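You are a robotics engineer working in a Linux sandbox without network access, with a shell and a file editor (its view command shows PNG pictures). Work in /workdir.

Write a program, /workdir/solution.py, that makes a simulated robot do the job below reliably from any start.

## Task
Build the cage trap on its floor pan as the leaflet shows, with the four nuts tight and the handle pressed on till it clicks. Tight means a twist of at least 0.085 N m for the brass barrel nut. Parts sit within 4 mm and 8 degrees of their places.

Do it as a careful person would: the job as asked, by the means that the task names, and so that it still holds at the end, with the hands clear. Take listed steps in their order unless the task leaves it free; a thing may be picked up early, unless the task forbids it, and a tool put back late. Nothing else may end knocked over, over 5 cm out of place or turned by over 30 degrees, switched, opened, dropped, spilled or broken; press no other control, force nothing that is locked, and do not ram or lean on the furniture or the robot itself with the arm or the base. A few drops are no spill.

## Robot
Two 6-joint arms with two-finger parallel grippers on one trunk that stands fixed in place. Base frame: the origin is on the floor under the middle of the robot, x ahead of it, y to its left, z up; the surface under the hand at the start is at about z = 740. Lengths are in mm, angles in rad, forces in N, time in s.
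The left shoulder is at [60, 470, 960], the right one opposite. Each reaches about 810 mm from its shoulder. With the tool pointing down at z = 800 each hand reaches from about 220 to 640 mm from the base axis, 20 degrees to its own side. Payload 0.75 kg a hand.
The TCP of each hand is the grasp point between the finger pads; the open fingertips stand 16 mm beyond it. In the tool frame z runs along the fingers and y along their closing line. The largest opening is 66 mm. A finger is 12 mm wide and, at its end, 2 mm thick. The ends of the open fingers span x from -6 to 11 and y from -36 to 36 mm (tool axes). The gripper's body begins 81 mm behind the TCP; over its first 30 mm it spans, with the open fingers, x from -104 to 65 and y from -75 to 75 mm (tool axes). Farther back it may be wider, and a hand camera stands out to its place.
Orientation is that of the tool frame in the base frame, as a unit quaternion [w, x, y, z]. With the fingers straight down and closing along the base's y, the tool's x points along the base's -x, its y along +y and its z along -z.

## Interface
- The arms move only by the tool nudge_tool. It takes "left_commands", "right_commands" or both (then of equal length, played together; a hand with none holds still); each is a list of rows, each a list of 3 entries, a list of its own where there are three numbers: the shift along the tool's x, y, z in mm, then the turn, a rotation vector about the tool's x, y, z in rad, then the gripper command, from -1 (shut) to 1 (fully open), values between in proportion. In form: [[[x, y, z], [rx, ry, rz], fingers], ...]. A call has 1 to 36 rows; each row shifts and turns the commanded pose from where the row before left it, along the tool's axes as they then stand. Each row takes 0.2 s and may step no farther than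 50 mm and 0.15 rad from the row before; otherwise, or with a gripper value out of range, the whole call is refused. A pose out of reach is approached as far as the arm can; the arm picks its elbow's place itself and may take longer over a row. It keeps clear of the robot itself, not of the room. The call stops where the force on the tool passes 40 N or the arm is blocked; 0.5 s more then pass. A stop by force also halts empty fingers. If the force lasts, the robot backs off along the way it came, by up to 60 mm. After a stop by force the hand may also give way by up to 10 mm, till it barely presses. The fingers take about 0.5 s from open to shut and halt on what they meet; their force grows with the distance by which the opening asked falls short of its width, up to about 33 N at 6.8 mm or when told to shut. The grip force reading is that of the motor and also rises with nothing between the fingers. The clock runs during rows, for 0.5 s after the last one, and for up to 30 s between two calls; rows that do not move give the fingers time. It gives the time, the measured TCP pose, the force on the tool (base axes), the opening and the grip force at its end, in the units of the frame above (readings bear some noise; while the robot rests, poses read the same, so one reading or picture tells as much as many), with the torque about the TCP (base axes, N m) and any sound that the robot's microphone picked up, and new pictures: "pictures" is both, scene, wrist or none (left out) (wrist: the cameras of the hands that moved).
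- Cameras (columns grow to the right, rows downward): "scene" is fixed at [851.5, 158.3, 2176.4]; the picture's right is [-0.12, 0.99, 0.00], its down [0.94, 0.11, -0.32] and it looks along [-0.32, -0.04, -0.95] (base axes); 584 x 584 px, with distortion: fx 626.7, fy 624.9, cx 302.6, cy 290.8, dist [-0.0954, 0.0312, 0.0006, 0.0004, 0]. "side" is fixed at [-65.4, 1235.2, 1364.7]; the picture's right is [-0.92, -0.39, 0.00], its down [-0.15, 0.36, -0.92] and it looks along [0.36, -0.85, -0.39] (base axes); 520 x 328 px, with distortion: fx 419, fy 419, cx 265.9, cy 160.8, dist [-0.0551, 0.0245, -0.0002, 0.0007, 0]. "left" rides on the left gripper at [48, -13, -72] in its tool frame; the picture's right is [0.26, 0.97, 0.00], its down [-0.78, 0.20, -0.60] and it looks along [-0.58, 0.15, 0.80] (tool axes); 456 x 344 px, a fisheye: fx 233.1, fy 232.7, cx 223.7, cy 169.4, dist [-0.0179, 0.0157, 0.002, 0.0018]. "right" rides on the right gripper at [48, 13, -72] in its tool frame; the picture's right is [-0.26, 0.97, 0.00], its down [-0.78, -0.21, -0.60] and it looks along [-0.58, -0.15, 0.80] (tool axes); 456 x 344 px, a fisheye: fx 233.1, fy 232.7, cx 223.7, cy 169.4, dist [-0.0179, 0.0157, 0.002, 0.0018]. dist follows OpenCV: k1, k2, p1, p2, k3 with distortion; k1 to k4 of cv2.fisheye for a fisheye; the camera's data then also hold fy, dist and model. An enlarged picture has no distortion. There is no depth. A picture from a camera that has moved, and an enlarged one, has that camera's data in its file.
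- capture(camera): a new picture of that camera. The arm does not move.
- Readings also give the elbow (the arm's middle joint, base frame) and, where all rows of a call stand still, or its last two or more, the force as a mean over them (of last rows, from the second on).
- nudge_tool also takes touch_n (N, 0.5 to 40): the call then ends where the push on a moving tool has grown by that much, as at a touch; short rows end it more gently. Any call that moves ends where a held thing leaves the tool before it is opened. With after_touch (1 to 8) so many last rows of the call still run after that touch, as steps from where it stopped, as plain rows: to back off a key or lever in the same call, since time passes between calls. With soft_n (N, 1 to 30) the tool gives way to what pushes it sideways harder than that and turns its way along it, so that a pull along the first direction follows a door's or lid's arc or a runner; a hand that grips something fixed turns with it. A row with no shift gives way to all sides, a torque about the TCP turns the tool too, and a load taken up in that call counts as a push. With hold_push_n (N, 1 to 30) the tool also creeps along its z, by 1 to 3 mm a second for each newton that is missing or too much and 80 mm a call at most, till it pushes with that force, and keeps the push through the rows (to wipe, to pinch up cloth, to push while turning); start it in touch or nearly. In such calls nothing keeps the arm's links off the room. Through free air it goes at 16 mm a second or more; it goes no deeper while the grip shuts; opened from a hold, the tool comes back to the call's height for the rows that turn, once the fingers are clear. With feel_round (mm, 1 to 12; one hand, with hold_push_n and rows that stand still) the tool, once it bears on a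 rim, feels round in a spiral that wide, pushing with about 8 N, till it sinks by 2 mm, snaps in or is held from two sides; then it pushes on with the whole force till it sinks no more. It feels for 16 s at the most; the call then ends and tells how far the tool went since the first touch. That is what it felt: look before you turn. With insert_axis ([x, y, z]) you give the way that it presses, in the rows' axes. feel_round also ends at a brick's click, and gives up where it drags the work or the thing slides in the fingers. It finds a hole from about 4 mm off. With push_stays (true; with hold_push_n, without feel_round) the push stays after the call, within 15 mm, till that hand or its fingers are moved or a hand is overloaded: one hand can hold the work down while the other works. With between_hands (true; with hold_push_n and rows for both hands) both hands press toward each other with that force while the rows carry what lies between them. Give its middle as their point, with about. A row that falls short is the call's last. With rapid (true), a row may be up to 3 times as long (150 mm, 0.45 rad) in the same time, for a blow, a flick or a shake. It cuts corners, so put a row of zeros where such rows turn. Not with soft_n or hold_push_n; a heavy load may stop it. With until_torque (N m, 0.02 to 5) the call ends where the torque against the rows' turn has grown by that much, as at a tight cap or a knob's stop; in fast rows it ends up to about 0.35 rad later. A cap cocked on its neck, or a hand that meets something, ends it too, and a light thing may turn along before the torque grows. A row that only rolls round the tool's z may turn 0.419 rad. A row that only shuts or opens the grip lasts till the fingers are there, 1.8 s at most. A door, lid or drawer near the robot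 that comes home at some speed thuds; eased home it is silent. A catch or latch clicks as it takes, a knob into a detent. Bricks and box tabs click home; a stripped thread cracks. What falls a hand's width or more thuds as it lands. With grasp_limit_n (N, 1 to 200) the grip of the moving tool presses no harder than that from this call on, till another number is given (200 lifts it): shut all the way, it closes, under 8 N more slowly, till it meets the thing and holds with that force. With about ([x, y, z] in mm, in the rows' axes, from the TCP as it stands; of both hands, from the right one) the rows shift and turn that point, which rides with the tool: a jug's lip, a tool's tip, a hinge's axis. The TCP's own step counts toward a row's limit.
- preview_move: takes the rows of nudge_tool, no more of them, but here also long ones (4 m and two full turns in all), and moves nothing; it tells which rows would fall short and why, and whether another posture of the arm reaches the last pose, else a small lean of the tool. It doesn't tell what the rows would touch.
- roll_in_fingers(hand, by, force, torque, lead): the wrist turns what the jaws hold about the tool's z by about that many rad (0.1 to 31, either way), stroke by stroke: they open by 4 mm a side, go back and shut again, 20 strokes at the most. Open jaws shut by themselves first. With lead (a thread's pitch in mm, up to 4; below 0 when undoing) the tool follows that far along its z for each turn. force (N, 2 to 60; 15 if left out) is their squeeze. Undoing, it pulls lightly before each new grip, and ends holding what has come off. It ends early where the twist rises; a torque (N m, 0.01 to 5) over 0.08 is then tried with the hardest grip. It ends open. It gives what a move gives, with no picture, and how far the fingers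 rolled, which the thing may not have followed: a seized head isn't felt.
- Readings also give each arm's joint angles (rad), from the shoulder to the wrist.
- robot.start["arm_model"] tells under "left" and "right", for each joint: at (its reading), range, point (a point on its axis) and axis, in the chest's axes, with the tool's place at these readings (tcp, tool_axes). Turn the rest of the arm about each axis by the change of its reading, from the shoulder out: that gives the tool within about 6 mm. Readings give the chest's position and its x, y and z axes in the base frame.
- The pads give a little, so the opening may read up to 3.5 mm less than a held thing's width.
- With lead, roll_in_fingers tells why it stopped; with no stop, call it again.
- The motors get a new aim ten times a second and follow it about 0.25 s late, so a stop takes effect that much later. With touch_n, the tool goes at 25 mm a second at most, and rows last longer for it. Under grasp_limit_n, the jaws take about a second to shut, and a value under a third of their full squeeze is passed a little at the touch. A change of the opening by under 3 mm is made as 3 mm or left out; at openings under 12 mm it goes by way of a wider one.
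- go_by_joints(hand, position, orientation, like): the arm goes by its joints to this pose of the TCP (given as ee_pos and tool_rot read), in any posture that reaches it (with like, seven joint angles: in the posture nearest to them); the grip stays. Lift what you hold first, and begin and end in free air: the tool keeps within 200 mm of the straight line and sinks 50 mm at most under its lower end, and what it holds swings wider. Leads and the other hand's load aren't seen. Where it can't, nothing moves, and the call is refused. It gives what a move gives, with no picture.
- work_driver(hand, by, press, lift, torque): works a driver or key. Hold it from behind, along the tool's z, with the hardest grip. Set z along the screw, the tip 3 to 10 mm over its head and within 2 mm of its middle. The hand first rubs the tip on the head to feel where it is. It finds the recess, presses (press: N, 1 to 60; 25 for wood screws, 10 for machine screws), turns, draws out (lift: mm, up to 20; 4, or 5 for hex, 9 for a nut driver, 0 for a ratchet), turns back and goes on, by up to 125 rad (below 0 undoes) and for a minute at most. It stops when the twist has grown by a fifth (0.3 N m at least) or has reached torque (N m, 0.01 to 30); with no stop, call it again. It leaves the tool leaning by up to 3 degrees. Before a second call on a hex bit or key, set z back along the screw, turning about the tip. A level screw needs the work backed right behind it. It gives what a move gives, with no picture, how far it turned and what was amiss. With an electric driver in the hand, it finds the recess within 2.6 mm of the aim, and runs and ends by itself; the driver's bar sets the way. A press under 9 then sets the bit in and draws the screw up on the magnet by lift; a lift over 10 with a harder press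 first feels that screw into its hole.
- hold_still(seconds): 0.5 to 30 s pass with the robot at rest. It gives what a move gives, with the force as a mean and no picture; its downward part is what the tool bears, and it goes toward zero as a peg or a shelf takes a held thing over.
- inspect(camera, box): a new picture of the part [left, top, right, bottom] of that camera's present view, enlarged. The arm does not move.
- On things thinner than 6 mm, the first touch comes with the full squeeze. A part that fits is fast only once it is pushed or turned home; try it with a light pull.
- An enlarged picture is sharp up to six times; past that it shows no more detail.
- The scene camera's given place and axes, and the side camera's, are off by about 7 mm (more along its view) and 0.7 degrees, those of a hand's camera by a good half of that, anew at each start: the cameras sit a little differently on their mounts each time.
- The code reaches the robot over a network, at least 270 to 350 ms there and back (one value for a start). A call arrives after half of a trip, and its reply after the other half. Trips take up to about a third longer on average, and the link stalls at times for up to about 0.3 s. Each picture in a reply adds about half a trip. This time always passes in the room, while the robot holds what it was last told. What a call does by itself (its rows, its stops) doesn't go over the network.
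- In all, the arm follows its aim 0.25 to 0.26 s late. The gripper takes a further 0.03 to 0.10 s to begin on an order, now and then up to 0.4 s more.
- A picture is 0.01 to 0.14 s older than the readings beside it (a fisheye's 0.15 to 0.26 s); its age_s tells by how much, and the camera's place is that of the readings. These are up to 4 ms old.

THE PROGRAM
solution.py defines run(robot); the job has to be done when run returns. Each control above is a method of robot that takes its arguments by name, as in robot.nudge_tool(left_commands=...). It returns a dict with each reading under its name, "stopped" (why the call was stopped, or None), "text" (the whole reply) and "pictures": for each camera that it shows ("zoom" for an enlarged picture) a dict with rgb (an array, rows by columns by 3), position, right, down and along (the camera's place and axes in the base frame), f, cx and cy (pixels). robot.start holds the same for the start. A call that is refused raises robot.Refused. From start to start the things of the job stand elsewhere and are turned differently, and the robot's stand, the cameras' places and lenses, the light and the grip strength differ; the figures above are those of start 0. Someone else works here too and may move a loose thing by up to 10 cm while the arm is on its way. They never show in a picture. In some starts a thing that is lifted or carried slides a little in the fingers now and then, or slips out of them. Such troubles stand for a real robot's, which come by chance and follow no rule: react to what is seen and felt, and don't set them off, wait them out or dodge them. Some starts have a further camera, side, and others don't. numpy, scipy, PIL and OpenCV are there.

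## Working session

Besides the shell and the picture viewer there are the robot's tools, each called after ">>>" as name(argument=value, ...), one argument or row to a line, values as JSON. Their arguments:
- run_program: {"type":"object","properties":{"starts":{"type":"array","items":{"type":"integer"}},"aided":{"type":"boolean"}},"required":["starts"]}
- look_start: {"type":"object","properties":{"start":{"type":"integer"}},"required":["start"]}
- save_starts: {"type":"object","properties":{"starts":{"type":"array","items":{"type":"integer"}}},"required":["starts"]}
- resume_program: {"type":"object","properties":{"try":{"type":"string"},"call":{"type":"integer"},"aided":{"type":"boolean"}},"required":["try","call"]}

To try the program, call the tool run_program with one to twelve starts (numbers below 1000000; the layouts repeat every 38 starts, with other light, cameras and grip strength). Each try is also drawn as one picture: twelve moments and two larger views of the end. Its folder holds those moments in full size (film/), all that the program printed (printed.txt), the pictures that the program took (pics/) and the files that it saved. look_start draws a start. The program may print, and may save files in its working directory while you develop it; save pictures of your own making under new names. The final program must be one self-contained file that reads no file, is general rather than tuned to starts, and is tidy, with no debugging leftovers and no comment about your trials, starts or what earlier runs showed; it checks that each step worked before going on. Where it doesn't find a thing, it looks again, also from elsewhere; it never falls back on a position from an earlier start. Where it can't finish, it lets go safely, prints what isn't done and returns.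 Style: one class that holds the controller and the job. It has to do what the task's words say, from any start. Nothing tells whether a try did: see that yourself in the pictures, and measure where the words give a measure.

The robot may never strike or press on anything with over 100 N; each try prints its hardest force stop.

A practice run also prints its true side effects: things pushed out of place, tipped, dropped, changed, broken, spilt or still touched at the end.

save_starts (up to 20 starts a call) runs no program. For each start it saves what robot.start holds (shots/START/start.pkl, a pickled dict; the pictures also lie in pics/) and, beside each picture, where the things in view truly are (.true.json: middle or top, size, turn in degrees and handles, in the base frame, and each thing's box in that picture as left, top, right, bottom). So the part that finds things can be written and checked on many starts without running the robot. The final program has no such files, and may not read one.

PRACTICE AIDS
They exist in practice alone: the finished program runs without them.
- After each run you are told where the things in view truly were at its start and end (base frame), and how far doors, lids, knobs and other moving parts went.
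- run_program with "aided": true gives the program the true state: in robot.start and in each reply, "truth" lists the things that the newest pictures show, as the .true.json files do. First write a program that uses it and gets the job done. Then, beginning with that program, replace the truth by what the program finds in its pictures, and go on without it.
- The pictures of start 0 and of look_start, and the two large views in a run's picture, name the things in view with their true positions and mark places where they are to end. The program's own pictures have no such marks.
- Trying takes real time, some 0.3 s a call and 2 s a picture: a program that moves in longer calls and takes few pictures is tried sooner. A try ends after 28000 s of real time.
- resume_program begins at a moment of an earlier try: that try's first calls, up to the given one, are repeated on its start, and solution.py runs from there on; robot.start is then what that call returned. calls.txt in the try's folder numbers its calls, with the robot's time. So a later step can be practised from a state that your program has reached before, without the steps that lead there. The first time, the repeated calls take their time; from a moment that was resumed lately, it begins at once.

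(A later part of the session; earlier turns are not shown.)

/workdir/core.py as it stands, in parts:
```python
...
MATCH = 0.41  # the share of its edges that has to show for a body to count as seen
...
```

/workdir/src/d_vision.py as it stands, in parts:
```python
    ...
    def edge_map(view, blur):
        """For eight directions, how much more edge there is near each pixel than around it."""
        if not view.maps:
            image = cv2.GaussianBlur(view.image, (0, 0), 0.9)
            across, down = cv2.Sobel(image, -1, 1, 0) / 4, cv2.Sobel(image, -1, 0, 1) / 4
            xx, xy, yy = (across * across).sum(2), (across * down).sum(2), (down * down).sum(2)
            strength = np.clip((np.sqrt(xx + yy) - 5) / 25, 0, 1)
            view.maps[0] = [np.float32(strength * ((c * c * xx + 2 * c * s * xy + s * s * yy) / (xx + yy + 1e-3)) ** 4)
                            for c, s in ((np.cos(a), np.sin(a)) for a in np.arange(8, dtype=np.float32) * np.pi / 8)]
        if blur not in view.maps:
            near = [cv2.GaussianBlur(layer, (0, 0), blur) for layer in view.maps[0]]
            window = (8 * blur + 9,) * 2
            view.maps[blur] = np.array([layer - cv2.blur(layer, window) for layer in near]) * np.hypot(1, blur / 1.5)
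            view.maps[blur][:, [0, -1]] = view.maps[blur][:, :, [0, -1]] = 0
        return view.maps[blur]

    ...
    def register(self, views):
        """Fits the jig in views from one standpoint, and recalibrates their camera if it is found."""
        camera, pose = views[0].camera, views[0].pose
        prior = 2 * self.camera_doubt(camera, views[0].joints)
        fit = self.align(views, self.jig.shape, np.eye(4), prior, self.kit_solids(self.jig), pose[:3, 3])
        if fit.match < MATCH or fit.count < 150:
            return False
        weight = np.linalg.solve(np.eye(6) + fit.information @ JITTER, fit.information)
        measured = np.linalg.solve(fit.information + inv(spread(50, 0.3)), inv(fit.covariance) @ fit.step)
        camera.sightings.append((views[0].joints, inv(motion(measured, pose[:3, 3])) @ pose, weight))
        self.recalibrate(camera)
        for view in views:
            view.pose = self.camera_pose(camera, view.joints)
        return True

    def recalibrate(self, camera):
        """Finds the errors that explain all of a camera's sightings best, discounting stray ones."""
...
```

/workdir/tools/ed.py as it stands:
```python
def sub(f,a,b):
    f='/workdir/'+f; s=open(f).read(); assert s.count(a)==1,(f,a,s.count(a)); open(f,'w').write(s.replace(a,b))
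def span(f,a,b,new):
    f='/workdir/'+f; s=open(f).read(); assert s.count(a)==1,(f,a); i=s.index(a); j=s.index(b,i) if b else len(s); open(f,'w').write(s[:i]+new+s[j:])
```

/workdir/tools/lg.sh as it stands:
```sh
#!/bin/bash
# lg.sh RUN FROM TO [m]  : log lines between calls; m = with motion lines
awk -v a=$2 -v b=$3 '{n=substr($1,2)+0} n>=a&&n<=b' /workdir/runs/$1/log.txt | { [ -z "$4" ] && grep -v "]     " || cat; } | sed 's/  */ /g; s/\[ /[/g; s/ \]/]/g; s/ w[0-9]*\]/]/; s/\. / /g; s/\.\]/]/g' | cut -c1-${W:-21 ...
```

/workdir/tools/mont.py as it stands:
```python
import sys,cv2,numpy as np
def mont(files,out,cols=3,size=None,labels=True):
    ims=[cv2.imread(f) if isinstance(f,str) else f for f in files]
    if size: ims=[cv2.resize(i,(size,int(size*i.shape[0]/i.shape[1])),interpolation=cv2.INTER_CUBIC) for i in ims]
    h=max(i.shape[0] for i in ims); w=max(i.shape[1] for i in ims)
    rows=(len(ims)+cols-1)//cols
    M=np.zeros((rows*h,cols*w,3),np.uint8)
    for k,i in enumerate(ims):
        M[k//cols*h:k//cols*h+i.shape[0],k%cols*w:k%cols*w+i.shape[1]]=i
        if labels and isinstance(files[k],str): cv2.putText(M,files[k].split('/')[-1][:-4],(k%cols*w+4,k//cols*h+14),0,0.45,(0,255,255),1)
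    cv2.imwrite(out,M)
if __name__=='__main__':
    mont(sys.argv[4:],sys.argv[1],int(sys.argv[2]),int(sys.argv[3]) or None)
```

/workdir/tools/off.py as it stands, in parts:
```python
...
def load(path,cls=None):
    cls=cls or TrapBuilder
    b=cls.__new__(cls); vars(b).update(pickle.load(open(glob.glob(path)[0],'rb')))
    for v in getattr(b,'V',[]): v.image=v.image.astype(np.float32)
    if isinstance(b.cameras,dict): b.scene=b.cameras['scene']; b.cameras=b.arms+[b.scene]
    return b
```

```bash
cd /workdir; for s in 16 39 2; do echo == $s; cat runs/021_start$s/printed.txt | tail -5; tail -n 4 runs/021_start$s/log.txt | cut -c1-200; ls runs/021_start$s; done; dmesg 2>/dev/null | tail -5; free -m; cat /sys/fs/cgroup/memory.events /sys/fs/cgroup/memory.max /sys/fs/cgroup/memory.peak 2>/dev/null; df -h /workdir /tmp | cat
```

```text
== 16
[41 t85 w157]     r traverse<travel<park<prepare 13 at [-157.5 -533.1  248.6] miss [ 2.7 -0.1 -0.4  0.1 -1.6 -4.2] F [ 0.9  0.4 -2.8] [-0.04 -0.11 -0.03] o 66.0
[44 t85 w162] register left True match 0.74 2062 step [-0.47  0.02 -0.24 -0.34  0.57 -0.63] moved [ 0.44  0.04  0.31  0.34 -0.34  0.4 ]
[47 t85 w168] register right True match 0.68 2019 step [ 0.74 -0.28  0.55 -3.93 -1.27 -2.69] moved [-0.78  0.06 -0.74  2.96  1.55  0.96]
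[50 t85 w174] register scene True match 0.77 2793 step [-6.08 -4.24  0.72 12.75 -6.22  0.23] moved [  5.36   3.87  -0.66 -12.47   5.7   -0.23]
calls.txt
dbg
film
film.png
log.txt
mov.pkl
obs.pkl
pics
printed.txt
replies.txt
solution.py
== 39
[41 t87 w159]     r traverse<travel<park<prepare 18 at [-160.2 -533.4  250. ] miss [ 0.  -0.5  1.   0.3 -1.8 -1.2] F [2.9 0.6 0.4] [ 0.08 -0.02 -0.04] o 66.0
[44 t87 w164] register left True match 0.76 2038 step [-0.24 -0.17  0.08 -0.36  0.3   0.32] moved [ 0.21  0.1  -0.    0.31 -0.18 -0.16]
[47 t87 w169] register right True match 0.71 2019 step [ 0.26 -0.    0.23  1.05  0.62 -0.44] moved [-0.24  0.04 -0.15 -0.85 -0.5   0.31]
[50 t87 w174] register scene True match 0.79 2644 step [ 2.12  1.7  -1.01  3.16  0.69  0.51] moved [-1.92 -1.68  0.98 -3.17 -0.5  -0.51]
calls.txt
dbg
film
film.png
log.txt
mov.pkl
obs.pkl
pics
printed.txt
replies.txt
solution.py
== 2
[41 t93 w163]     r traverse<travel<park<prepare 16 at [-160.3 -534.1  247.2] miss [-0.1 -1.1 -1.8  1.6  5.8 -3.1] F [ 3.4 -1.2 -0.2] [ 0.01 -0.1  -0.01] o 65.9
[44 t93 w169] register left True match 0.73 2060 step [-0.23 -0.01  0.04 -0.19  0.77 -0.29] moved [ 0.23  0.01  0.1   0.27 -0.48  0.23]
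[47 t93 w174] register right True match 0.69 2010 step [ 0.53 -0.33  0.11 -0.63 -0.38 -0.95] moved [-0.54  0.17 -0.2   0.51  0.29  0.45]
[50 t93 w181] register scene True match 0.8 3108 step [-0.73 -2.32 -0.67  0.98 -0.28  0.36] moved [ 0.66  2.26  0.69 -0.91  0.21 -0.36]
calls.txt
dbg
film
film.png
log.txt
mov.pkl
obs.pkl
pics
printed.txt
replies.txt
solution.py
               total        used        free      shared  buff/cache   available
Mem:            3984         368        3487          13         358        3616
Swap:              0           0           0
Filesystem      Size  Used Avail Use% Mounted on
/dev/vda        252G  5.7G   76G   8% /
/dev/vda        252G  5.7G   76G   8% /
```

```bash
cd /workdir; for s in 14 48 4 5 19; do echo == $s; grep "RECOVER R\|=====\|SOUND\|PLAN\|Error" runs/021_start$s/log.txt | cut -c1-190; done
```

```text
== 14
[93 t186 w643] ===== HARD bait cup [-163.75 -181.14    0.84] [ 0.01 -0.    1.  ]
[93 t186 w643] PLAN right z [-0.01  0.   -1.  ] skew [0. 0. 0. 0. 0. 0.] room 0 0 -> False [-158.73 -159.7     0.  ] [0. 0. 1.]
[110 t221 w688] ===== HARD bait cup [-157.63 -158.38    0.37] [0.   0.01 1.  ]
[110 t221 w688] PLAN right z [-0.   -0.01 -1.  ] skew [0. 0. 0. 0. 0. 0.] room 0 0 -> False [-138.66 -133.77    0.  ] [0. 0. 1.]
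[126 t249 w725] ===== HARD bait cup [-138.44 -132.31    0.54] [-0.   -0.01  1.  ]
[126 t249 w726] PLAN right z [ 0.    0.01 -1.  ] skew [0. 0. 0. 0. 0. 0.] room 0 0 -> False [-149.49 -135.72    0.  ] [0. 0. 1.]
[141 t271 w756] ===== HARD bait cup [-150.04 -134.7    -0.35] [-0. -0.  1.]
[141 t271 w757] PLAN right z [ 0.  0. -1.] skew [0. 0. 0. 0. 0. 0.] room 0 0 -> False [-158.21 -181.41    0.  ] [0. 0. 1.]
[157 t296 w788] ===== HARD bait cup [-155.73 -179.09   -0.31] [ 0. -0.  1.]
[157 t296 w788] PLAN right z [-0.  0. -1.] skew [0. 0. 0. 0. 0. 0.] room 0 0 -> False [-142.19 -124.84    0.  ] [0. 0. 1.]
[174 t326 w829] ===== HARD bait cup [-141.1  -125.06    0.09] [ 0.02 -0.01  1.  ]
[174 t326 w829] PLAN right z [-0.02  0.01 -1.  ] skew [0. 0. 0. 0. 0. 0.] room 0 0 -> False [-142.98 -151.73    0.  ] [0. 0. 1.]
[190 t354 w861] ===== HARD bait cup [-143.41 -150.86    0.1 ] [-0.   -0.02  1.  ]
[190 t354 w862] PLAN right z [ 0.    0.02 -1.  ] skew [0. 0. 0. 0. 0. 0.] room 0 0 -> False [-161.04 -197.48    0.  ] [0. 0. 1.]
[207 t380 w894] ===== HARD bait cup [-159.34 -196.25    0.1 ] [-0.   -0.01  1.  ]
[207 t380 w895] PLAN right z [ 0.    0.01 -1.  ] skew [0. 0. 0. 0. 0. 0.] room 0 0 -> False [-144.54 -139.59    0.  ] [0. 0. 1.]
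[223 t403 w936] ===== HARD handle [-214.96 -109.44   -7.58] [-0.99 -0.13 -0.01]
[223 t403 w938] PLAN right z [ 0.01 -0.   -1.  ] skew [0. 0. 0. 0. 0. 0.] room 0 0 -> True [-218.94   15.52  256.95] [0.38 0.62 0.69]
[240 t445 w995] ===== HARD handle [-218.42   16.88  257.73] [0.39 0.6  0.69]
[240 t445 w996] PLAN left z [ 0.09 -0.51 -0.86] skew [0. 0. 0. 0. 0. 0.] room -1 0 -> False [-148.38   38.62    0.  ] [0. 0. 1.]
[253 t465 w1037] ===== HARD lever [122.05  79.05   0.16] [-0.  0.  1.]
[253 t465 w1042] PLAN left z [ 0.41 -0.29 -0.87] skew [ 2.84  0.33  0.12  0.   -0.13  0.35] room -5.65 0 -> False [-117.76  -47.09    0.  ] [0. 0. 1.]
[255 t478 w1051] RECOVER RuntimeError: the lever has shifted
[259 t484 w1060] ===== HARD lever [122.25  79.19   0.17] [-0.  0.  1.]
[259 t484 w1072] PLAN left z [ 0.39 -0.26 -0.88] skew [-0.58 -0.31 -0.06  0.05 -0.09 -0.04] room -5.65 1.5 -> False [-161.53  -57.32    0.  ] [0. 0. 1.]
[262 t501 w1086] RECOVER RuntimeError: the left hand is held up
[266 t505 w1094] ===== HARD lever [121.99  79.22   0.19] [-0.  0.  1.]
[266 t505 w1099] PLAN left z [ 0.38 -0.25 -0.89] skew [-1.4  -0.8  -0.06  0.05 -0.09 -0.02] room -5.65 0 -> False [-143.21 -100.35    0.  ] [0. 0. 1.]
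[269 t516 w1111] RECOVER RuntimeError: the left hand is held up
[273 t520 w1118] ===== HARD lever [122.24  79.39   0.2 ] [-0.  0.  1.]
[273 t520 w1130] PLAN left z [ 0.4  -0.25 -0.88] skew [-0.34 -0.14 -0.04  0.04 -0.06 -0.08] room -5.65 1.5 -> False [-174.66  -91.65    0.  ] [0. 0. 1.]
[276 t537 w1144] RECOVER RuntimeError: the left hand is held up
== 48
[78 t156 w589] ===== HARD bait cup [-122.3    17.91    0.69] [0.02 0.   1.  ]
[78 t156 w589] PLAN right z [ 0.11  0.22 -0.97] skew [0. 0. 0. 0. 0. 0.] room 0 0 -> False [-147.55  -23.85    0.  ] [0. 0. 1.]
[95 t191 w640] ===== HARD bait cup [-146.15  -22.73   -0.83] [0. 0. 1.]
[95 t191 w641] PLAN right z [ 0.13  0.02 -0.99] skew [0. 0. 0. 0. 0. 0.] room 0 0 -> False [-157.36  -42.      0.  ] [0. 0. 1.]
[112 t223 w691] ===== HARD bait cup [-157.85  -41.62   -0.52] [ 0. -0.  1.]
[112 t223 w692] PLAN right z [-0.  0. -1.] skew [0. 0. 0. 0. 0. 0.] room 0 0 -> False [-149.14  -60.44    0.  ] [0. 0. 1.]
[127 t249 w729] ===== HARD bait cup [-149.45  -61.92   -0.88] [-0. -0.  1.]
[127 t249 w729] PLAN right z [ 0.  0. -1.] skew [0. 0. 0. 0. 0. 0.] room 0 0 -> False [-163.72 -210.66    0.  ] [0. 0. 1.]
[142 t272 w760] ===== HARD bait cup [-165.45 -214.08   -1.  ] [ 0.01 -0.01  1.  ]
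[142 t272 w760] PLAN right z [-0.14 -0.   -0.99] skew [0. 0. 0. 0. 0. 0.] room 0 0 -> False [-145.17  -54.18    0.  ] [0. 0. 1.]
[158 t299 w793] ===== HARD bait cup [-145.28  -53.36   -0.96] [ 0. -0.  1.]
[158 t299 w794] PLAN right z [-0.01  0.13 -0.99] skew [0. 0. 0. 0. 0. 0.] room 0 0 -> False [-146.75  -35.26    0.  ] [0. 0. 1.]
[175 t326 w827] ===== HARD bait cup [-146.44  -34.98   -0.85] [ 0. -0.  1.]
[175 t326 w828] PLAN right z [-0.02  0.13 -0.99] skew [0. 0. 0. 0. 0. 0.] room 0 0 -> False [-145.31  -56.12    0.  ] [0. 0. 1.]
[193 t360 w865] ===== HARD bait cup [-145.26  -56.84    0.1 ] [-0.    0.01  1.  ]
[193 t360 w865] PLAN right z [ 0.06  0.11 -0.99] skew [0. 0. 0. 0. 0. 0.] room 0 0 -> False [-171.44 -213.95    0.  ] [0. 0. 1.]
[210 t387 w900] ===== HARD handle [138.08  19.2    3.34] [ 0.04 -1.   -0.01]
[210 t387 w911] PLAN right z [ 0.75  0.17 -0.63] skew [ 0.    0.11  1.4  -0.15  0.    0.  ] room 0.0 0 -> True [-77.97 110.75 264.34] [0.19 0.58 0.79]
[226 t432 w969] ===== HARD handle [-76.08 111.13 263.5 ] [0.19 0.59 0.79]
[226 t432 w969] PLAN left z [-0.27 -0.75 -0.6 ] skew [0. 0. 0. 0. 0. 0.] room -1 0 -> False [-174.6    28.38    0.  ] [0. 0. 1.]
[239 t454 w1018] ===== HARD lever [-220.44  -27.21  -11.03] [-0.99 -0.12  0.02]
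[239 t454 w1020] PLAN right z [ 0.22  0.15 -0.96] skew [0. 0. 0. 0. 0. 0.] room 0 0 -> False [-171.89 -383.45    8.9 ] [-0.13  0.99  0.  ]
[250 t479 w1041] SOUND stopped in row 1 (right hand): the force on the tool passed its limit at 43 N (the readings are from after the stop); the commanded pose is now the measured one None
[251 t480 w1042] RECOVER RuntimeError: the right arm was stopped: stopped in row 1 (right hand): the force on the tool passed its limit at 43 N (the readings are from after the stop); the co
[256 t485 w1053] ===== HARD lever [-219.16  -27.34  -14.06] [-1.   -0.09  0.03]
[256 t485 w1063] PLAN right z [ 0.09  0.01 -1.  ] skew [-0.06  1.25 -0.02 -0.03  0.    0.11] room 0.0 0 -> False [-160.13  -75.66    8.9 ] [-0.06 -1.    0.  ]
[267 t516 w1089] ===== HARD lever [-161.39  -76.54   22.2 ] [-0.07 -0.99 -0.09]
[267 t516 w1091] PLAN right z [ 0.    0.12 -0.99] skew [0. 0. 0. 0. 0. 0.] room -1 0 -> False [-145.83  -38.99    8.9 ] [-0.87 -0.49  0.  ]
[278 t534 w1115] ===== HARD lever [-145.86  -40.26    6.55] [-0.86 -0.52 -0.03]
[278 t534 w1125] PLAN right z [ 0.11  0.12 -0.99] skew [-0.02  0.58 -0.02 -0.05  0.    0.05] room 0.0 0 -> False [-147.3   -31.55    8.9 ] [-0.98 -0.18  0.  ]
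[288 t559 w1148] ===== HARD lever [-147.25  -30.95   22.54] [-0.98 -0.19  0.04]
[288 t559 w1149] PLAN right z [ 0.12  0.02 -0.99] skew [0. 0. 0. 0. 0. 0.] room -1 0 -> False [-166.12  -24.53    8.9 ] [-0.99  0.12  0.  ]
[298 t574 w1170] ===== HARD lever [-165.56  -24.94    5.91] [-0.99  0.09  0.04]
[298 t574 w1172] PLAN right z [ 0.23  0.06 -0.97] skew [0. 0. 0. 0. 0. 0.] room 0 0 -> False [-147.41  -86.94    8.9 ] [-0.66  0.75  0.  ]
== 4
[79 t178 w576] ===== HARD bait cup [-179.05   41.18    0.17] [ 0. -0.  1.]
[79 t178 w576] PLAN left z [-0.  0. -1.] skew [0. 0. 0. 0. 0. 0.] room 0 0 -> False [-162.05    9.54    0.  ] [0. 0. 1.]
[96 t214 w630] ===== HARD bait cup [-162.1     9.77   -0.31] [0. 0. 1.]
[96 t214 w630] PLAN left z [-0. -0. -1.] skew [0. 0. 0. 0. 0. 0.] room 0 0 -> False [-144.02    6.21    0.  ] [0. 0. 1.]
[111 t238 w672] ===== HARD bait cup [-142.82    7.01   -0.67] [-0.    0.01  1.  ]
[111 t238 w673] PLAN left z [ 0.   -0.01 -1.  ] skew [0. 0. 0. 0. 0. 0.] room 0 0 -> False [-163.96   -0.54    0.  ] [0. 0. 1.]
[128 t269 w714] ===== HARD bait cup [-163.17   -0.      0.03] [0. 0. 1.]
[128 t269 w715] PLAN left z [-0. -0. -1.] skew [0. 0. 0. 0. 0. 0.] room 0 0 -> False [-144.29   -4.68    0.  ] [0. 0. 1.]
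[145 t297 w751] ===== HARD bait cup [-143.28   -5.5    -0.17] [ 0. -0.  1.]
[145 t297 w751] PLAN left z [-0.  0. -1.] skew [0. 0. 0. 0. 0. 0.] room 0 0 -> False [-147.1   -10.65    0.  ] [0. 0. 1.]
[161 t324 w784] ===== HARD bait cup [-147.07  -10.01   -0.05] [ 0. -0.  1.]
[161 t324 w785] PLAN left z [-0.  0. -1.] skew [0. 0. 0. 0. 0. 0.] room 0 0 -> False [-172.87    4.22    0.  ] [0. 0. 1.]
[178 t352 w820] ===== HARD bait cup [-173.61    3.39   -0.06] [0.03 0.01 1.  ]
[178 t352 w821] PLAN left z [-0.03 -0.01 -1.  ] skew [0. 0. 0. 0. 0. 0.] room 0 0 -> False [-155.78   -4.74    0.  ] [0. 0. 1.]
[194 t379 w854] ===== HARD bait cup [-155.29   -6.02   -0.4 ] [0. 0. 1.]
[194 t379 w854] PLAN left z [-0. -0. -1.] skew [0. 0. 0. 0. 0. 0.] room 0 0 -> False [-146.68  -17.94    0.  ] [0. 0. 1.]
[210 t405 w896] ===== HARD nut [-207.12  -65.97  -18.02] [-0.  0.  1.]
[210 t405 w906] PLAN left z [ 0.17 -0.02 -0.99] skew [ 0.    0.35 -0.   -0.02 -0.   -0.  ] room 0.0 0 -> False [-163.86  -86.3     0.  ] [0. 0. 1.]
[228 t450 w981] ===== HARD lever [-211.69 -165.35  -11.68] [-1.    0.05 -0.02]
[228 t450 w989] PLAN right z [ 0.14 -0.02 -0.99] skew [ 0.03  0.87 -0.02 -0.05 -0.   -0.06] room 0.0 0 -> False [-159.12 -150.8     8.9 ] [0.27 0.96 0.  ]
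[246 t505 w1052] ===== HARD lever [-157.78 -149.65    7.04] [0.27 0.96 0.02]
[246 t505 w1065] PLAN right z [-0.13 -0.08 -0.99] skew [0. 0. 0. 0. 0. 0.] room 0 1.5 -> False [-166.36 -201.08    8.9 ] [-0.28  0.96  0.  ]
[258 t535 w1093] ===== HARD lever [-169.17 -199.43   24.95] [-0.28  0.96  0.08]
[258 t535 w1096] PLAN right z [ 0.04 -0.12 -0.99] skew [0. 0. 0. 0. 0. 0.] room -1 1.5 -> False [-126.85 -163.92    8.9 ] [-0.94  0.34  0.  ]
== 5
[77 t167 w564] ===== HARD bait cup [101.49 -35.43   0.37] [-0.02  0.01  1.  ]
[77 t167 w569] PLAN right z [ 0.8  -0.11 -0.59] skew [0. 0. 0. 0. 0. 0.] room 0 0 -> False [-166.82 -130.53    0.  ] [0. 0. 1.]
[94 t209 w634] ===== HARD bait cup [-164.56 -129.67   -0.12] [-0.   -0.01  1.  ]
[94 t209 w635] PLAN right z [ 0.    0.01 -1.  ] skew [0. 0. 0. 0. 0. 0.] room 0 0 -> False [-172.23 -128.97    0.  ] [0. 0. 1.]
[111 t242 w683] ===== HARD bait cup [-172.93 -128.31    0.22] [-0.    0.01  1.  ]
[111 t242 w684] PLAN right z [ 0.   -0.01 -1.  ] skew [0. 0. 0. 0. 0. 0.] room 0 0 -> False [-151.44 -112.17    0.  ] [0. 0. 1.]
[127 t268 w721] ===== HARD bait cup [-150.87 -111.26    0.23] [-0.01 -0.01  1.  ]
[127 t268 w721] PLAN right z [ 0.01  0.01 -1.  ] skew [0. 0. 0. 0. 0. 0.] room 0 0 -> False [-173.05 -125.59    0.  ] [0. 0. 1.]
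[142 t299 w759] ===== HARD bait cup [-173.83 -124.46    0.59] [ 0.   -0.01  1.  ]
[142 t299 w760] PLAN right z [-0.12  0.07 -0.99] skew [0. 0. 0. 0. 0. 0.] room 0 0 -> False [-125.02  -86.91    0.  ] [0. 0. 1.]
[158 t328 w795] ===== HARD bait cup [-124.19  -84.66   -0.38] [ 0.01 -0.02  1.  ]
[158 t328 w795] PLAN right z [ 0.11  0.07 -0.99] skew [0. 0. 0. 0. 0. 0.] room 0 0 -> False [-140.61 -102.11    0.  ] [0. 0. 1.]
[174 t352 w831] ===== HARD bait cup [-139.07 -100.61    0.22] [0.01 0.   1.  ]
[174 t352 w832] PLAN right z [ 0.1   0.07 -0.99] skew [0. 0. 0. 0. 0. 0.] room 0 0 -> False [-154.26 -113.48    0.  ] [0. 0. 1.]
[189 t375 w862] ===== HARD bait cup [-156.15 -114.57    0.08] [-0.  0.  1.]
[189 t375 w863] PLAN right z [ 0. -0. -1.] skew [0. 0. 0. 0. 0. 0.] room 0 0 -> False [-172.21 -125.42    0.  ] [0. 0. 1.]
[206 t402 w906] ===== HARD handle [-118.78 -193.18   -0.  ] [ 0. -0.  1.]
[206 t402 w907] PLAN right z [-0.01 -0.13 -0.99] skew [0. 0. 0. 0. 0. 0.] room 0 0 -> False [-161.5    45.49    0.  ] [0. 0. 1.]
== 19
[78 t161 w591] ===== HARD bait cup [-146.26 -215.12    0.25] [0. 0. 1.]
[78 t161 w592] PLAN right z [-0. -0. -1.] skew [0. 0. 0. 0. 0. 0.] room 0 0 -> False [-143.28 -164.37    0.  ] [0. 0. 1.]
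[95 t194 w639] ===== HARD bait cup [-141.37 -164.26    0.71] [-0.01 -0.01  1.  ]
[95 t194 w640] PLAN right z [-0.12  0.02 -0.99] skew [0. 0. 0. 0. 0. 0.] room 0 0 -> False [-162.35 -198.85    0.  ] [0. 0. 1.]
[111 t217 w683] ===== HARD bait cup [-162.28 -199.62    0.15] [-0.02  0.    1.  ]
[111 t217 w684] PLAN right z [-0.11 -0.04 -0.99] skew [0. 0. 0. 0. 0. 0.] room 0 0 -> False [-143.99   17.5     0.  ] [0. 0. 1.]
[129 t249 w741] ===== HARD bait cup [-142.38   17.95    0.54] [-0. -0.  1.]
[129 t249 w741] PLAN right z [ 0.13  0.01 -0.99] skew [0. 0. 0. 0. 0. 0.] room 0 0 -> False [-153.15 -182.01    0.  ] [0. 0. 1.]
[145 t277 w785] ===== HARD bait cup [-154.04 -181.92   -0.09] [ 0.01 -0.01  1.  ]
[145 t277 w786] PLAN right z [ 0.02 -0.12 -0.99] skew [0. 0. 0. 0. 0. 0.] room 0 0 -> False [-161.74 -186.69    0.  ] [0. 0. 1.]
[161 t303 w820] ===== HARD bait cup [-161.68 -186.04    0.26] [ 0.01 -0.    1.  ]
[161 t303 w821] PLAN right z [-0.14  0.01 -0.99] skew [0. 0. 0. 0. 0. 0.] room 0 0 -> False [-166.93 -194.49    0.  ] [0. 0. 1.]
[177 t325 w851] ===== HARD bait cup [-166.83 -194.54    0.05] [ 0.01 -0.    1.  ]
[177 t325 w852] PLAN right z [-0.21  0.17 -0.96] skew [0. 0. 0. 0. 0. 0.] room 0 0 -> False [-169.23 -185.83    0.  ] [0. 0. 1.]
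[193 t355 w887] ===== HARD bait cup [-168.21 -184.42    0.31] [ 0. -0.  1.]
[193 t355 w887] PLAN right z [-0.13 -0.02 -0.99] skew [0. 0. 0. 0. 0. 0.] room 0 0 -> False [-169.26 -210.29    0.  ] [0. 0. 1.]
[209 t379 w926] ===== HARD nut [-218.27 -325.15  -11.75] [0.97 0.24 0.04]
[209 t379 w932] PLAN right z [ 0.06 -0.04 -1.  ] skew [ 0.03  1.42  0.09  0.16 -0.   -0.05] room 0.0 0 -> False [-173.99 -322.45    9.  ] [-0.68  0.74  0.  ]
```

```bash
cd /workdir; cat tools/off.py; cat tools/t_find.py; python3 -c "
from PIL import Image; import glob,collections
print(collections.Counter(Image.open(f).size for f in glob.glob('runs/021_start2/pics/*.png')))"; sed -n 60,217p src/a_head.py
```

```text
import sys,pickle,glob,json
sys.path.insert(0,'/workdir')
import core
from core import *
np.set_printoptions(precision=2,suppress=True,linewidth=200)
OFF={0:(0,0),1:(50,50),2:(100,-150),3:(50,-150),4:(0,50),5:(100,-100),6:(50,0),7:(0,-50),8:(0,-50),9:(50,-100),10:(50,-100),11:(50,0),12:(150,0),13:(100,-50),14:(50,-50),15:(0,0),16:(50,-50),17:(50,-50),18:(100,0),19:(50,-150)}
SURV=[1,2,3,4,5,7,10,12,14,16,18,19]
def truth(s):
    o=np.array([470+OFF[s][0],60+OFF[s][1],758.])
    return [dict(t,kit=np.array(t['centre'])-o) for t in json.load(open(f'/workdir/shots/{s}/pics/000_scene.true.json'))['things']]
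def load(path,cls=None):
    cls=cls or TrapBuilder
    b=cls.__new__(cls); vars(b).update(pickle.load(open(glob.glob(path)[0],'rb')))
    for v in getattr(b,'V',[]): v.image=v.image.astype(np.float32)
    if isinstance(b.cameras,dict): b.scene=b.cameras['scene']; b.cameras=b.arms+[b.scene]
    return b
from off import *
import time,os
class B(TrapBuilder):
    def register(self,views): return True
    def look(self,camera,points,margin=12):
        for k,v in enumerate(self.V):
            if v.camera is camera: return self.V.pop(k)
    def pictures(self,cameras,points,margin=12):
        n,p,vs=min(self.C,key=lambda c:norm(c[1][:2,3]-points[0,:2]))
        if norm(p[:2,3]-points[0,:2])>70: print('  stray',points[0],margin); return []
        for v in vs: v.image=v.image.astype(np.float32)
        return vs
    def recognise(self,views,form,spot,*a):
        t=time.time(); fit=super().recognise(views,form,spot,*a); os.environ.get('V') and print(form.name,spot,fit.pose[:3,3],round(fit.match,2)); view=max(views,key=lambda v:len(self.outline(v,form,fit.pose,self.kit_solids()).points))
        im=np.ascontiguousarray(np.clip(view.image,0,255).astype(np.uint8)[:,:,::-1]); c=self.project(view,apply(fit.pose,form.middle)); r=int(view.focal*(8+.6*np.ptp(form.corners,axis=0).max())/norm(spot-view.pose[:3,3])); k=150/(2*r)
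        im=cv2.resize(cv2.getRectSubPix(im,(2*r,2*r),tuple(map(float,c))),(150,150),interpolation=cv2.INTER_AREA)
        for u,w in (self.outline(view,form,fit.pose,self.kit_solids()).pixels-c)*k+74.5: cv2.circle(im,(int(u*16),int(w*16)),4,(0,255,0) if fit.match>MATCH else (0,0,255),-1,cv2.LINE_AA,4)
        cv2.putText(im,f'{self.s} {form.name[-4:]} {fit.match:.2f} {np.degrees(np.arccos(fit.pose[2,2])):.0f}',(2,12),0,.42,(0,255,255)); cv2.putText(im,f'{time.time()-t:.1f}s {fit.count}',(2,146),0,.4,(0,255,255)); ims.append(im)
        for v in views: v.maps={}
        return fit
F=dict(zip('tr cup gd post lp ep roof nut handle lever sh'.split(),[f for f,_,_ in leaflet()]))
ims=[];res=pickle.load(open('v/loose.pkl','rb'))
for s in [int(a) for a in sys.argv[1:]] or (1,2,4,7,10,14,16,19):
    b=load(f'runs/014_start{s}/state/*survey.pkl',B); b.s=s; b.parts=[]
    P=lambda k,p=None: b.parts.append(Record(shape=F[k],pose=p))
    for k in range(4): P('post',shift([-85,-200-62*k,0])); P('nut')
    P('roof',shift([45,-300,12]));P('tr',shift([-145,122.5,8]));P('gd',shift([-105,315,0]));P('ep',shift([-105,385,0]));P('sh',shift([-105,245,0]))
    for x in (20,85): P('lp',shift([x,300,0])@turn(Z,np.pi/2))
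    P('cup');P('lever');P('handle'); t=time.time()
    b.survey()
    print(s,round(time.time()-t,1),'missing',[p.shape.name for p in b.parts if p.pose is None],end=' err ')
    res[s]=[(p.shape.name,p.pose) for p in b.parts if p.shape.name in('nut','bait cup','lever','handle')]
    for t in truth(s):
        c=[apply(p.pose,p.shape.middle) for p in b.parts if p.pose is not None and p.shape.name in('nut','bait cup','lever') and t['name'].endswith(p.shape.name)]
        if c: print(t['name'].split()[-1],round(norm(np.array(c)-t['kit'],axis=1).min(),1),end=' ')
    old=pickle.load(open('v/loose2.pkl','rb'))[s]; print('| vs old',end=' ')
    for p in b.parts:
        c=[norm(apply(q,p.shape.skin)[:,None]-apply(p.pose,p.shape.skin),axis=2).min(1).max() for n,q in old if n==p.shape.name and p.pose is not None]
        if c: print(round(min(c),1),end=' ')
    print(len(ims))
from mont import mont
mont(ims,'v/a.png',12)
Counter({(456, 456): 34, (584, 584): 10, (456, 344): 2, (520, 328): 1})


def is_near(pose, other, mm, rad):
    return bool((norm(between(pose, other).reshape(2, 3), axis=1) < [mm, rad]).all())


def apply(pose, points):
    """Points of a frame in the coordinates of its parent."""
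    origin = pose[..., :3, 3] if np.ndim(points) == 1 else pose[..., None, :3, 3]
    return points @ np.swapaxes(pose[..., :3, :3], -1, -2) + origin


def unit(vectors):
    return vectors / (norm(vectors, axis=-1, keepdims=True) + 1e-12)


def grid(*axes):
    return np.array(list(itertools.product(*axes)), float)


def ranked(costs):
    """The indices of the finite costs, from the lowest up."""
    order = np.argsort(costs, axis=None)[:np.isfinite(costs).sum()]
    return list(zip(*np.unravel_index(order, costs.shape)))


def spread(mm, rad, frame=np.eye(4)):
    """The covariance of a step with these standard deviations along and about a frame's axes."""
    root = np.kron(np.eye(2), frame[:3, :3]) * np.r_[np.ones(3) * mm, np.ones(3) * rad]
    return root @ root.T


# ---------------------------------------------------------------- solids

def solid(x, y, z, axis=None, edges="all"):
    """A box, or the cylinder along an axis that fills it. An extent is (low, high) or a half width.

    edges tells what pictures show of it: "all", "sides" (a cylinder without its rims) or "none".
    """
    low, high = np.array([sorted(span) if np.ndim(span) else (-span, span) for span in (x, y, z)], float).T
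    order = [X, Y, Z] if axis is None else [(axis + 1) % 3, (axis + 2) % 3, axis]
    pose = shift((low + high) / 2)
    pose[:3, :3] = np.eye(3)[:, order]
    return Record(pose=pose, half=((high - low) / 2)[order], round=axis is not None, edges=edges)


def varied(record, **changes):
    return Record(**{**vars(record), **changes})


def placed(pose, records):
    return [varied(each, pose=pose @ each.pose) for each in records]


def grown(solids, margin):
    return [varied(each, half=each.half + margin) for each in solids]


def at(x, y, *solids):
    return placed(shift([x, y, 0]), solids)


def packed(solids):
    """The poses, half sizes and roundness of solids as arrays."""
    return tuple(np.array([getattr(each, key) for each in solids]) for key in ("pose", "half", "round"))


def distance(solids, points, limit=30.0):
    """The signed distance from each point to the nearest solid, up to a limit."""
    result = np.full(len(points), limit)
    poses, halves, rounds = packed(solids)
    centres, reaches = poses[:, :3, 3], np.einsum("nij,nj->ni", abs(poses[:, :3, :3]), halves) + limit
    points = np.ascontiguousarray(points.T)
    for k in np.flatnonzero(((centres + reaches > points.min(1)) & (centres - reaches < points.max(1))).all(1)):
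        near = np.flatnonzero((abs(points[1:] - centres[k, 1:, None]) < reaches[k, 1:, None]).all(0))
        local = abs(poses[k, :3, :3].T @ (points[:, near] - centres[k, :, None]))
        if rounds[k]:
            gaps = np.array([np.hypot(local[X], local[Y]), local[Z]]) - halves[k, 1:, None]
        else:
            gaps = local - halves[k, :, None]
        result[near] = np.minimum(result[near], norm(np.maximum(gaps, 0), axis=0) + np.minimum(gaps.max(0), 0))
    return result


def hidden(solids, points, eye):
    """Whether a solid lies between each point and the eye."""
    poses, halves, rounds = packed(solids)
    centres = poses[:, :3, 3] - eye
    ray, k = np.nonzero((centres ** 2).sum(1) - (unit(points - eye) @ centres.T) ** 2 < (halves ** 2).sum(1))
    start = np.einsum("ni,nij->nj", -centres, poses[:, :3, :3])[k]
    way = np.einsum("ni,nij->nj", points[ray] - eye, poses[k, :3, :3]) + 1e-9
    half, is_round = halves[k] - 0.15, rounds[k, None] & [True, True, False]
    square = (way[:, :2] ** 2).sum(1, keepdims=True)
    closest = -(start * way)[:, :2].sum(1, keepdims=True) / square
    chord = (half[:, :1] ** 2 - ((start + closest * way)[:, :2] ** 2).sum(1, keepdims=True)) / square
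    middle = np.where(is_round, closest, -start / way)
    reach = np.where(is_round, np.sign(chord) * np.sqrt(abs(chord)), half / abs(way))
    crossed = np.maximum((middle - reach).max(1), 0) < np.minimum((middle + reach).min(1), 1)
    return np.bincount(ray[crossed], minlength=len(points)) > 0


def circle(radius, z):
    """Points about 0.7 mm apart on a level circle, and its tangents there."""
    angle = np.linspace(0, 2 * np.pi, int(9 * radius), endpoint=False)
    cos, sin = np.cos(angle), np.sin(angle)
    return np.c_[radius * cos, radius * sin, 0 * angle + z], np.c_[-sin, cos, 0 * angle]


def edge_samples(solids, holes):
    """Rows of point, tangent and radius; a radius marks an axis whose contour depends on the view."""
    rows = []
    for x, y, z, radius in holes:
        points, tangents = circle(radius, z)
        rows.append(np.c_[points + [x, y, 0], tangents, np.zeros(len(points))])
    for each in solids:
        creases = []
        if each.round and each.edges != "none":
            axis = apply(each.pose, grid([0], [0], np.arange(0.5 - each.half[Z], each.half[Z])))
            rows += [np.c_[axis, np.tile([*each.pose[:3, Z], side * each.half[X]], (len(axis), 1))] for side in SIDES]
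        if each.round and each.edges == "all":
            creases = [(*circle(each.half[X], side * each.half[Z]), np.eye(3)[Z]) for side in SIDES]
        elif each.edges == "all":
            for axis in (X, Y, Z):
                points = grid(*[np.arange(0.5 - h, h) if k == axis else (-h, h) for k, h in enumerate(each.half)])
                creases.append((points, np.tile(np.eye(3)[axis], (len(points), 1)), np.eye(3)[axis - 1]))
        for points, tangents, across in creases:
            # An edge shows where one or three of the four quarters around it are filled.
            quarters = [points + 0.2 * (a * across + b * np.cross(tangents, across)) for a, b in CORNERS]
            real = sum(distance(solids, apply(each.pose, quarter), 1.0) < 0 for quarter in quarters) % 2 == 1
            rows.append(np.c_[apply(each.pose, points), tangents @ each.pose[:3, :3].T, np.zeros(len(points))][real])
    return np.concatenate(rows)


def skin(solids, spacing):
    """Points that cover the surfaces of solids."""
    patches = []
    for each in solids:
        points = grid(*[np.linspace(-1, 1, 2 + each.round + int(2 * h / spacing)) for h in each.half])
        points = points[abs(points).max(1) == 1]
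        if each.round:
            points[:, :2] = unit(points[:, :2]) * abs(points[:, :2]).max(1, keepdims=True)
        patches.append(apply(each.pose, points * each.half))
    return np.concatenate(patches)


def shape(solids, holes=(), painted=None, **facts):
    """A body's model; so many of its solids are painted in its colour.

    The facts of a part are its name, colour and mass (kg), its grasps, the orientations in which it rests,
    its likes (the poses in which it is the same), the squeeze that it bears (N), its twins (those in which it looks much the same),
    whether it is round, whether it goes into grooves, and by how much it may lean and be short of its seat when it is let go.
    """
    points, paint = skin(solids, 6), skin(solids[:painted], 4)
    low, high = points.min(0), points.max(0)
    return varied(Record(solids=solids, edges=edge_samples(solids, holes), skin=points,
                         paint=0.8 * paint[::1 + len(paint) // 80] + 0.2 * paint.mean(0),
                         corners=grid(*zip(low, high)), middle=(low + high) / 2,
                         squeeze=200, twins=np.eye(4)[None], round=False, slotted=False, lean=0.0, drops=(0,)), **facts)
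```

```bash
cd /workdir; python3 - <<'E'
import sys; sys.path.insert(0,'tools')
from ed import *
sub('src/d_vision.py','''            view.maps[blur] = np.array([layer - cv2.blur(layer, window) for layer in near]) * np.hypot(1, blur / 1.5)
''','''            view.maps[blur] = np.array([layer - cv2.blur(layer, window) for layer in near])
            view.maps[blur] *= np.hypot(1, blur / 1.5)
''')
sub('src/d_vision.py','''        if fit.match < MATCH or fit.count < 150:
            return False
        weight''','''        for view in views:
            view.maps.clear()
        if fit.match < MATCH or fit.count < 150:
            return False
        weight''')
E
python3 tools/build.py; sed -i 's/b=load(f.runs\/014/b=load(f'"'"'\/workdir\/runs\/014/' tools/t_find.py; PYTHONPATH=tools OMP_NUM_THREADS=1 /usr/bin/time -v python3 tools/t_find.py 2 2>&1 | grep -v "^\s" ; PYTHONPATH=tools OMP_NUM_THREADS=1 python3 - <<'E'
import resource,sys,runpy
sys.argv=['x','2']
runpy.run_path('tools/t_find.py',run_name='__main__')
print(resource.getrusage(resource.RUSAGE_SELF).ru_maxrss/1e3)
E
W=220 tools/lg.sh 021_start14 253 270 m
```

```text
bash: line 236: /usr/bin/time: No such file or directory
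[253 t465] ===== HARD lever [122.05 79.05 0.16] [-0 0 1]
[253 t465] PLAN left z [0.41 -0.29 -0.87] skew [2.84 0.33 0.12 0 -0.13 0.35] room -5.65 0 -> False [-117.76 -47.09 0] [0 0 1]
[254 t478] l traverse<travel<take 18 at [105.7 89.8 57.4] miss [2.6 -0.8 3.8 -5.4 -9.2 1] F [-1.4 2.7 8.1] [0 0.2 -0.12] o 33.8
[255 t478] observe locate lever True match 0.52 0.51 0.40 0.69 130 step [2.3 2.1 -0 -0.9 -0.8 -124] at [107.3 96.9 8] true [107 96 8]
[255 t478] RECOVER RuntimeError: the lever has shifted
[257 t483] l glide<back_off<recover<recover 5 at [83.9 104.9 99.5] miss [-1.2 0.7 -1.3 -0.6 1.7 -1.4] F [4.9 -4.5 -0.7] [0.04 0 0.03] o 33.8
[259 t484] ===== HARD lever [122.25 79.19 0.17] [-0 0 1]
[259 t484] PLAN left z [0.39 -0.26 -0.88] skew [-0.58 -0.31 -0.06 0.05 -0.09 -0.04] room -5.65 1.5 -> False [-161.53 -57.32 0] [0 0 1]
[260 t498] l traverse<travel<take 3 at [100.6 91.8 53.3] miss [-1.9 0.1 -0.8 5.4 5.2 -1.6] F [-9.6 7 3.4] [-0.22 -0.19 -0.05] o 33.8
[261 t498] observe locate lever True match 0.51 0.50 0.38 0.63 181 step [-0.2 0.1 -0 -0.7 -0.7 -1.5] at [107.1 97 8] true [107 96 8]
[262 t501] RECOVER RuntimeError: the left hand is held up
[264 t504] l glide<back_off<recover<recover 5 at [105 101.7 100.7] miss [-0.1 -2.1 0.5 -3.4 -6.3 -3.4] F [5.8 -4.1 -0.7] [0.01 0 -0.05] o 33.8
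[266 t505] ===== HARD lever [121.99 79.22 0.19] [-0 0 1]
[266 t505] PLAN left z [0.38 -0.25 -0.89] skew [-1.4 -0.8 -0.06 0.05 -0.09 -0.02] room -5.65 0 -> False [-143.21 -100.35 0] [0 0 1]
[267 t513] l traverse<travel<take 3 at [102.1 93.4 53.4] miss [-0.1 0.8 -0.8 2.8 -1 -1.2] F [-5.5 4 2.3] [-0.15 -0.08 -0.05] o 33.8
[268 t513] observe locate lever True match 0.53 0.49 0.40 0.58 193 step [0.2 0.1 -0 -0.3 -0.9 3.6] at [107.3 97.1 8] true [107 96 8]
[269 t516] RECOVER RuntimeError: the left hand is held upTraceback (most recent call last):
  File "<stdin>", line 3, in <module>
  File "<frozen runpy>", line 294, in run_path
  File "<frozen runpy>", line 98, in _run_module_code
  File "<frozen runpy>", line 88, in _run_code
  File "tools/t_find.py", line 1, in <module>
    from off import *
  File "/workdir/tools/off.py", line 3, in <module>
    import core
  File "/workdir/core.py", line 16, in <module>
    import cv2
ModuleNotFoundError: No module named 'cv2'
```

```bash
cd /workdir; PYTHONPATH=tools:$PYTHONPATH OMP_NUM_THREADS=1 python3 - <<'E'
import resource,sys,runpy
sys.argv=['x','2']
runpy.run_path('tools/t_find.py',run_name='__main__')
print(resource.getrusage(resource.RUSAGE_SELF).ru_maxrss/1e3)
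E
sed -n 260,264p runs/021_start14/replies.txt | cut -c1-400; sed -n 260,265p runs/021_start14/calls.txt | cut -c1-600; ls runs/021_start14/dbg | tail -12; python3 tools/mont.py v/a.png 3 456 runs/021_start14/dbg/0255* runs/021_start14/dbg/0261* runs/021_start14/dbg/0268*
```

```text
2 18.1 missing [] err cup 0.5 lever 0.4 nut 0.4 nut 0.7 nut 0.8 | vs old 0.4 0.3 0.3 0.5 2.5 1.1 0.1 7
337.432
260 nudge_tool t=498.0 left joints allow a turn about the tool's z of: [0.0, -5.934]
261 inspect t=498.0 2.56 times; it has an f, cx and cy of its own
262 nudge_tool t=500.8 left joints allow a turn about the tool's z of: [0.0, -5.934]
263 go_by_joints t=501.9 
264 nudge_tool t=503.9 left joints allow a turn about the tool's z of: [0.0, -5.934]
260 498.0 s nudge_tool
261 498.3 s inspect
262 500.8 s nudge_tool
263 501.9 s go_by_joints
264 503.9 s nudge_tool
265 504.9 s go_by_joints
0206_042_put.jpg
0209_043_locate.jpg
0216_044_gauge.jpg
0221_045_put.jpg
0226_046_locate.jpg
0234_047_gauge.jpg
0245_048_gauge.jpg
0251_049_put.jpg
0255_050_locate.jpg
0261_051_locate.jpg
0268_052_locate.jpg
0275_053_locate.jpg
```

View /workdir/runs/021_start14/film.png

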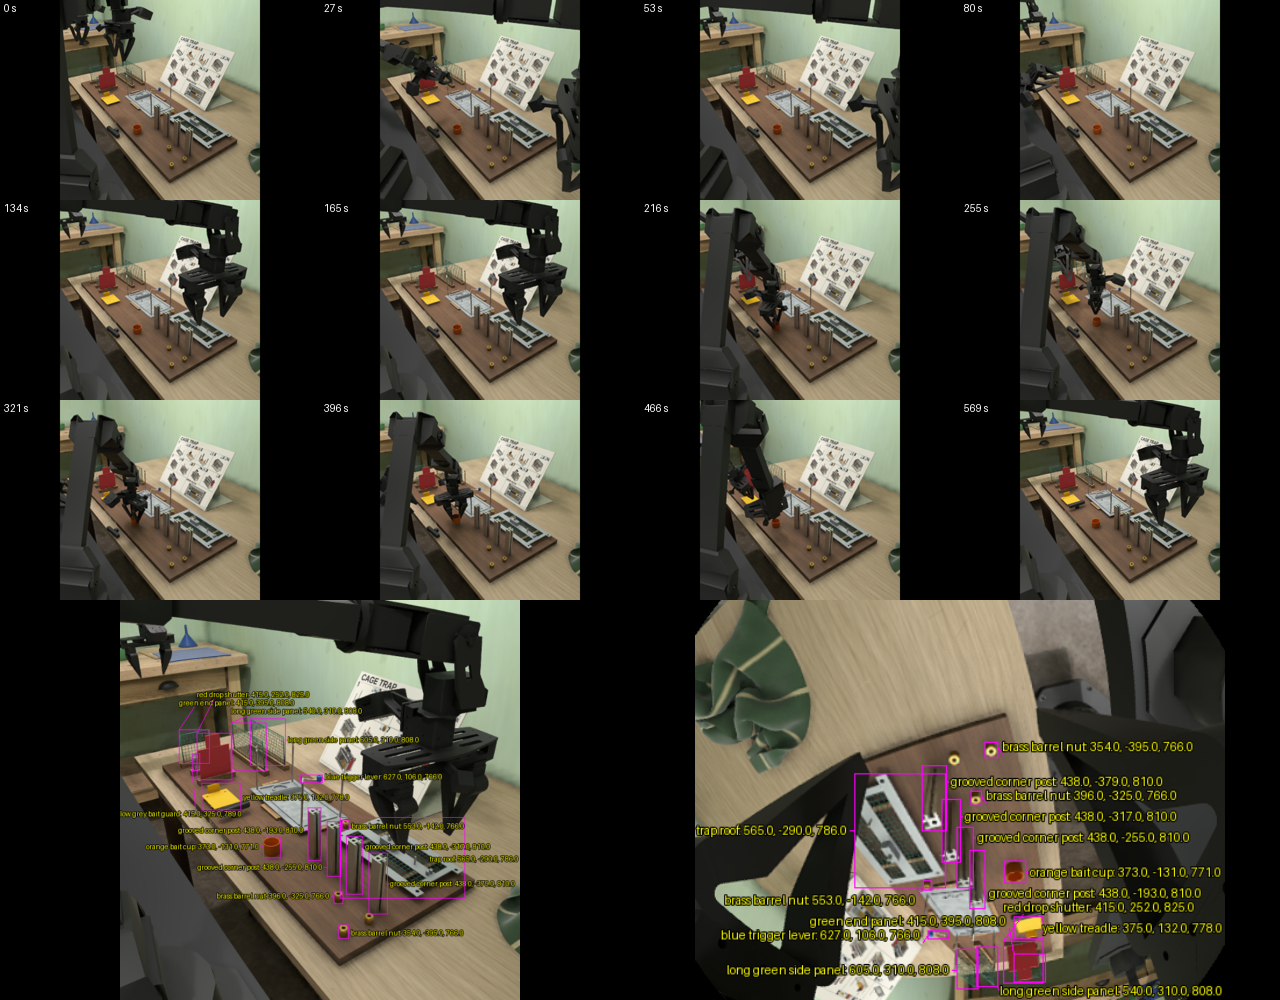

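```bash
cd /workdir; cat > /tmp/mv.py <<'E'
import sys; sys.path.insert(0,'/workdir/tools')
from off import *
def stream(p):
    f=open(p,'rb')
    while True:
        try: yield pickle.load(f)
        except Exception: return
if __name__=='__main__':
    for m in stream(f'/workdir/runs/{sys.argv[1]}/mov.pkl'):
        if int(sys.argv[2])<=m['n']<=int(sys.argv[3]): print(m['n'],m['who'],'q0',m['q0'].round(3).tolist(),'goal',m['postures'][-1].round(3).tolist(),'q',m['q'].round(3).tolist(),'c',m['c'].round(3).tolist())
E
cp /tmp/mv.py tools/mv.py; python3 tools/mv.py 021_start14 253 280; python3 - <<'E'
import pickle
s=pickle.load(open('/workdir/shots/0/start.pkl','rb'))
for j in s['arm_model']['left']['joints'] if 'joints' in s['arm_model']['left'] else s['arm_model']['left']: print(j)
E
grep -h "allow a turn" runs/02*/replies.txt | grep -c "\[0.0,\|, -0.0\]\|, 0.0\]"; grep -h -v "allow a turn\|inspect\|go_by_joints" runs/02*/replies.txt | cut -d' ' -f2,4- | sort | uniq -c | sort -rn | head; grep -h "|" runs/02*/replies.txt | cut -d' ' -f4- | sed 's/[-0-9.]\+/N/g' | sort | uniq -c | sort -rn | head
```

```text
254 traverse q0 [-1.164, 0.588, 1.584, 0.649, 0.851, -1.607] goal [-0.579, 0.945, 0.946, -0.027, 0.709, 2.946] q [-0.578, 0.944, 0.939, -0.026, 0.707, 2.945] c [-0.581, 0.937, 0.945, -0.029, 0.704, 2.949]
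257 glide q0 [-0.578, 0.943, 0.941, -0.026, 0.703, 2.946] goal [-0.576, 0.776, 1.111, -0.027, 0.699, 2.948] q [-0.576, 0.774, 1.121, -0.031, 0.694, 2.952] c [-0.576, 0.735, 1.113, -0.028, 0.701, 2.949]
260 traverse q0 [-0.576, 0.773, 1.121, -0.031, 0.694, 2.952] goal [-0.583, 0.961, 0.901, -0.004, 0.77, 2.928] q [-0.585, 0.96, 0.904, -0.002, 0.776, 2.926] c [-0.586, 0.958, 0.881, -0.001, 0.775, 2.923]
264 glide q0 [-0.565, 1.03, 0.771, -0.006, 0.784, 2.927] goal [-0.565, 0.847, 0.98, -0.006, 0.758, 2.927] q [-0.568, 0.846, 0.983, -0.006, 0.749, 2.928] c [-0.565, 0.805, 0.978, -0.006, 0.754, 2.927]
267 traverse q0 [-0.568, 0.845, 0.984, -0.006, 0.748, 2.928] goal [-0.582, 0.969, 0.879, -0.003, 0.8, 2.915] q [-0.582, 0.968, 0.883, -0.0, 0.797, 2.916] c [-0.584, 0.965, 0.86, -0.001, 0.804, 2.912]
271 glide q0 [-0.565, 1.041, 0.743, -0.003, 0.828, 2.911] goal [-0.565, 0.86, 0.947, -0.003, 0.805, 2.911] q [-0.567, 0.861, 0.946, -0.002, 0.801, 2.911] c [-0.565, 0.818, 0.946, -0.003, 0.804, 2.911]
274 traverse q0 [-0.567, 0.86, 0.946, -0.002, 0.802, 2.911] goal [-0.587, 0.959, 0.91, 0.015, 0.754, 2.96] q [-0.583, 0.963, 0.895, 0.014, 0.766, 2.967] c [-0.59, 0.953, 0.893, 0.016, 0.752, 2.963]
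278 glide q0 [-0.567, 1.024, 0.783, 0.021, 0.764, 2.946] goal [-0.569, 0.84, 0.994, 0.023, 0.736, 2.943] q [-0.571, 0.838, 0.998, 0.021, 0.732, 2.941] c [-0.571, 0.797, 0.997, 0.023, 0.731, 2.941]
at
range
point
axis
slides
tcp
tool_axes
10
     44 hold_still 
    296 right joints allow a turn about the tool's z of: [N, N] | stops so far: N, the hardest at N N
    108 left joints allow a turn about the tool's z of: [N, N] | stops so far: N, the hardest at N N
      2 right joints allow a turn about the tool's z of: [N, N] | stops so far: N, the hardest at N N | stopped in row N (right hand): the force on the tool passed its limit at N N (the readings are from after the stop); the commanded pose is now the measured one
      2 right joints allow a turn about the tool's z of: [N, N] | stopped in row N (right hand): the held thing left the tool; the commanded pose is now the measured one
      1 right joints allow a turn about the tool's z of: [N, N] | heard: thud | stops so far: N, the hardest at N N | stopped in row N (right hand): the held thing left the tool; the commanded pose is now the measured one
      1 right joints allow a turn about the tool's z of: [N, N] | heard: snap | stops so far: N, the hardest at N N
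      1 left joints allow a turn about the tool's z of: [N, N] | heard: snap
```

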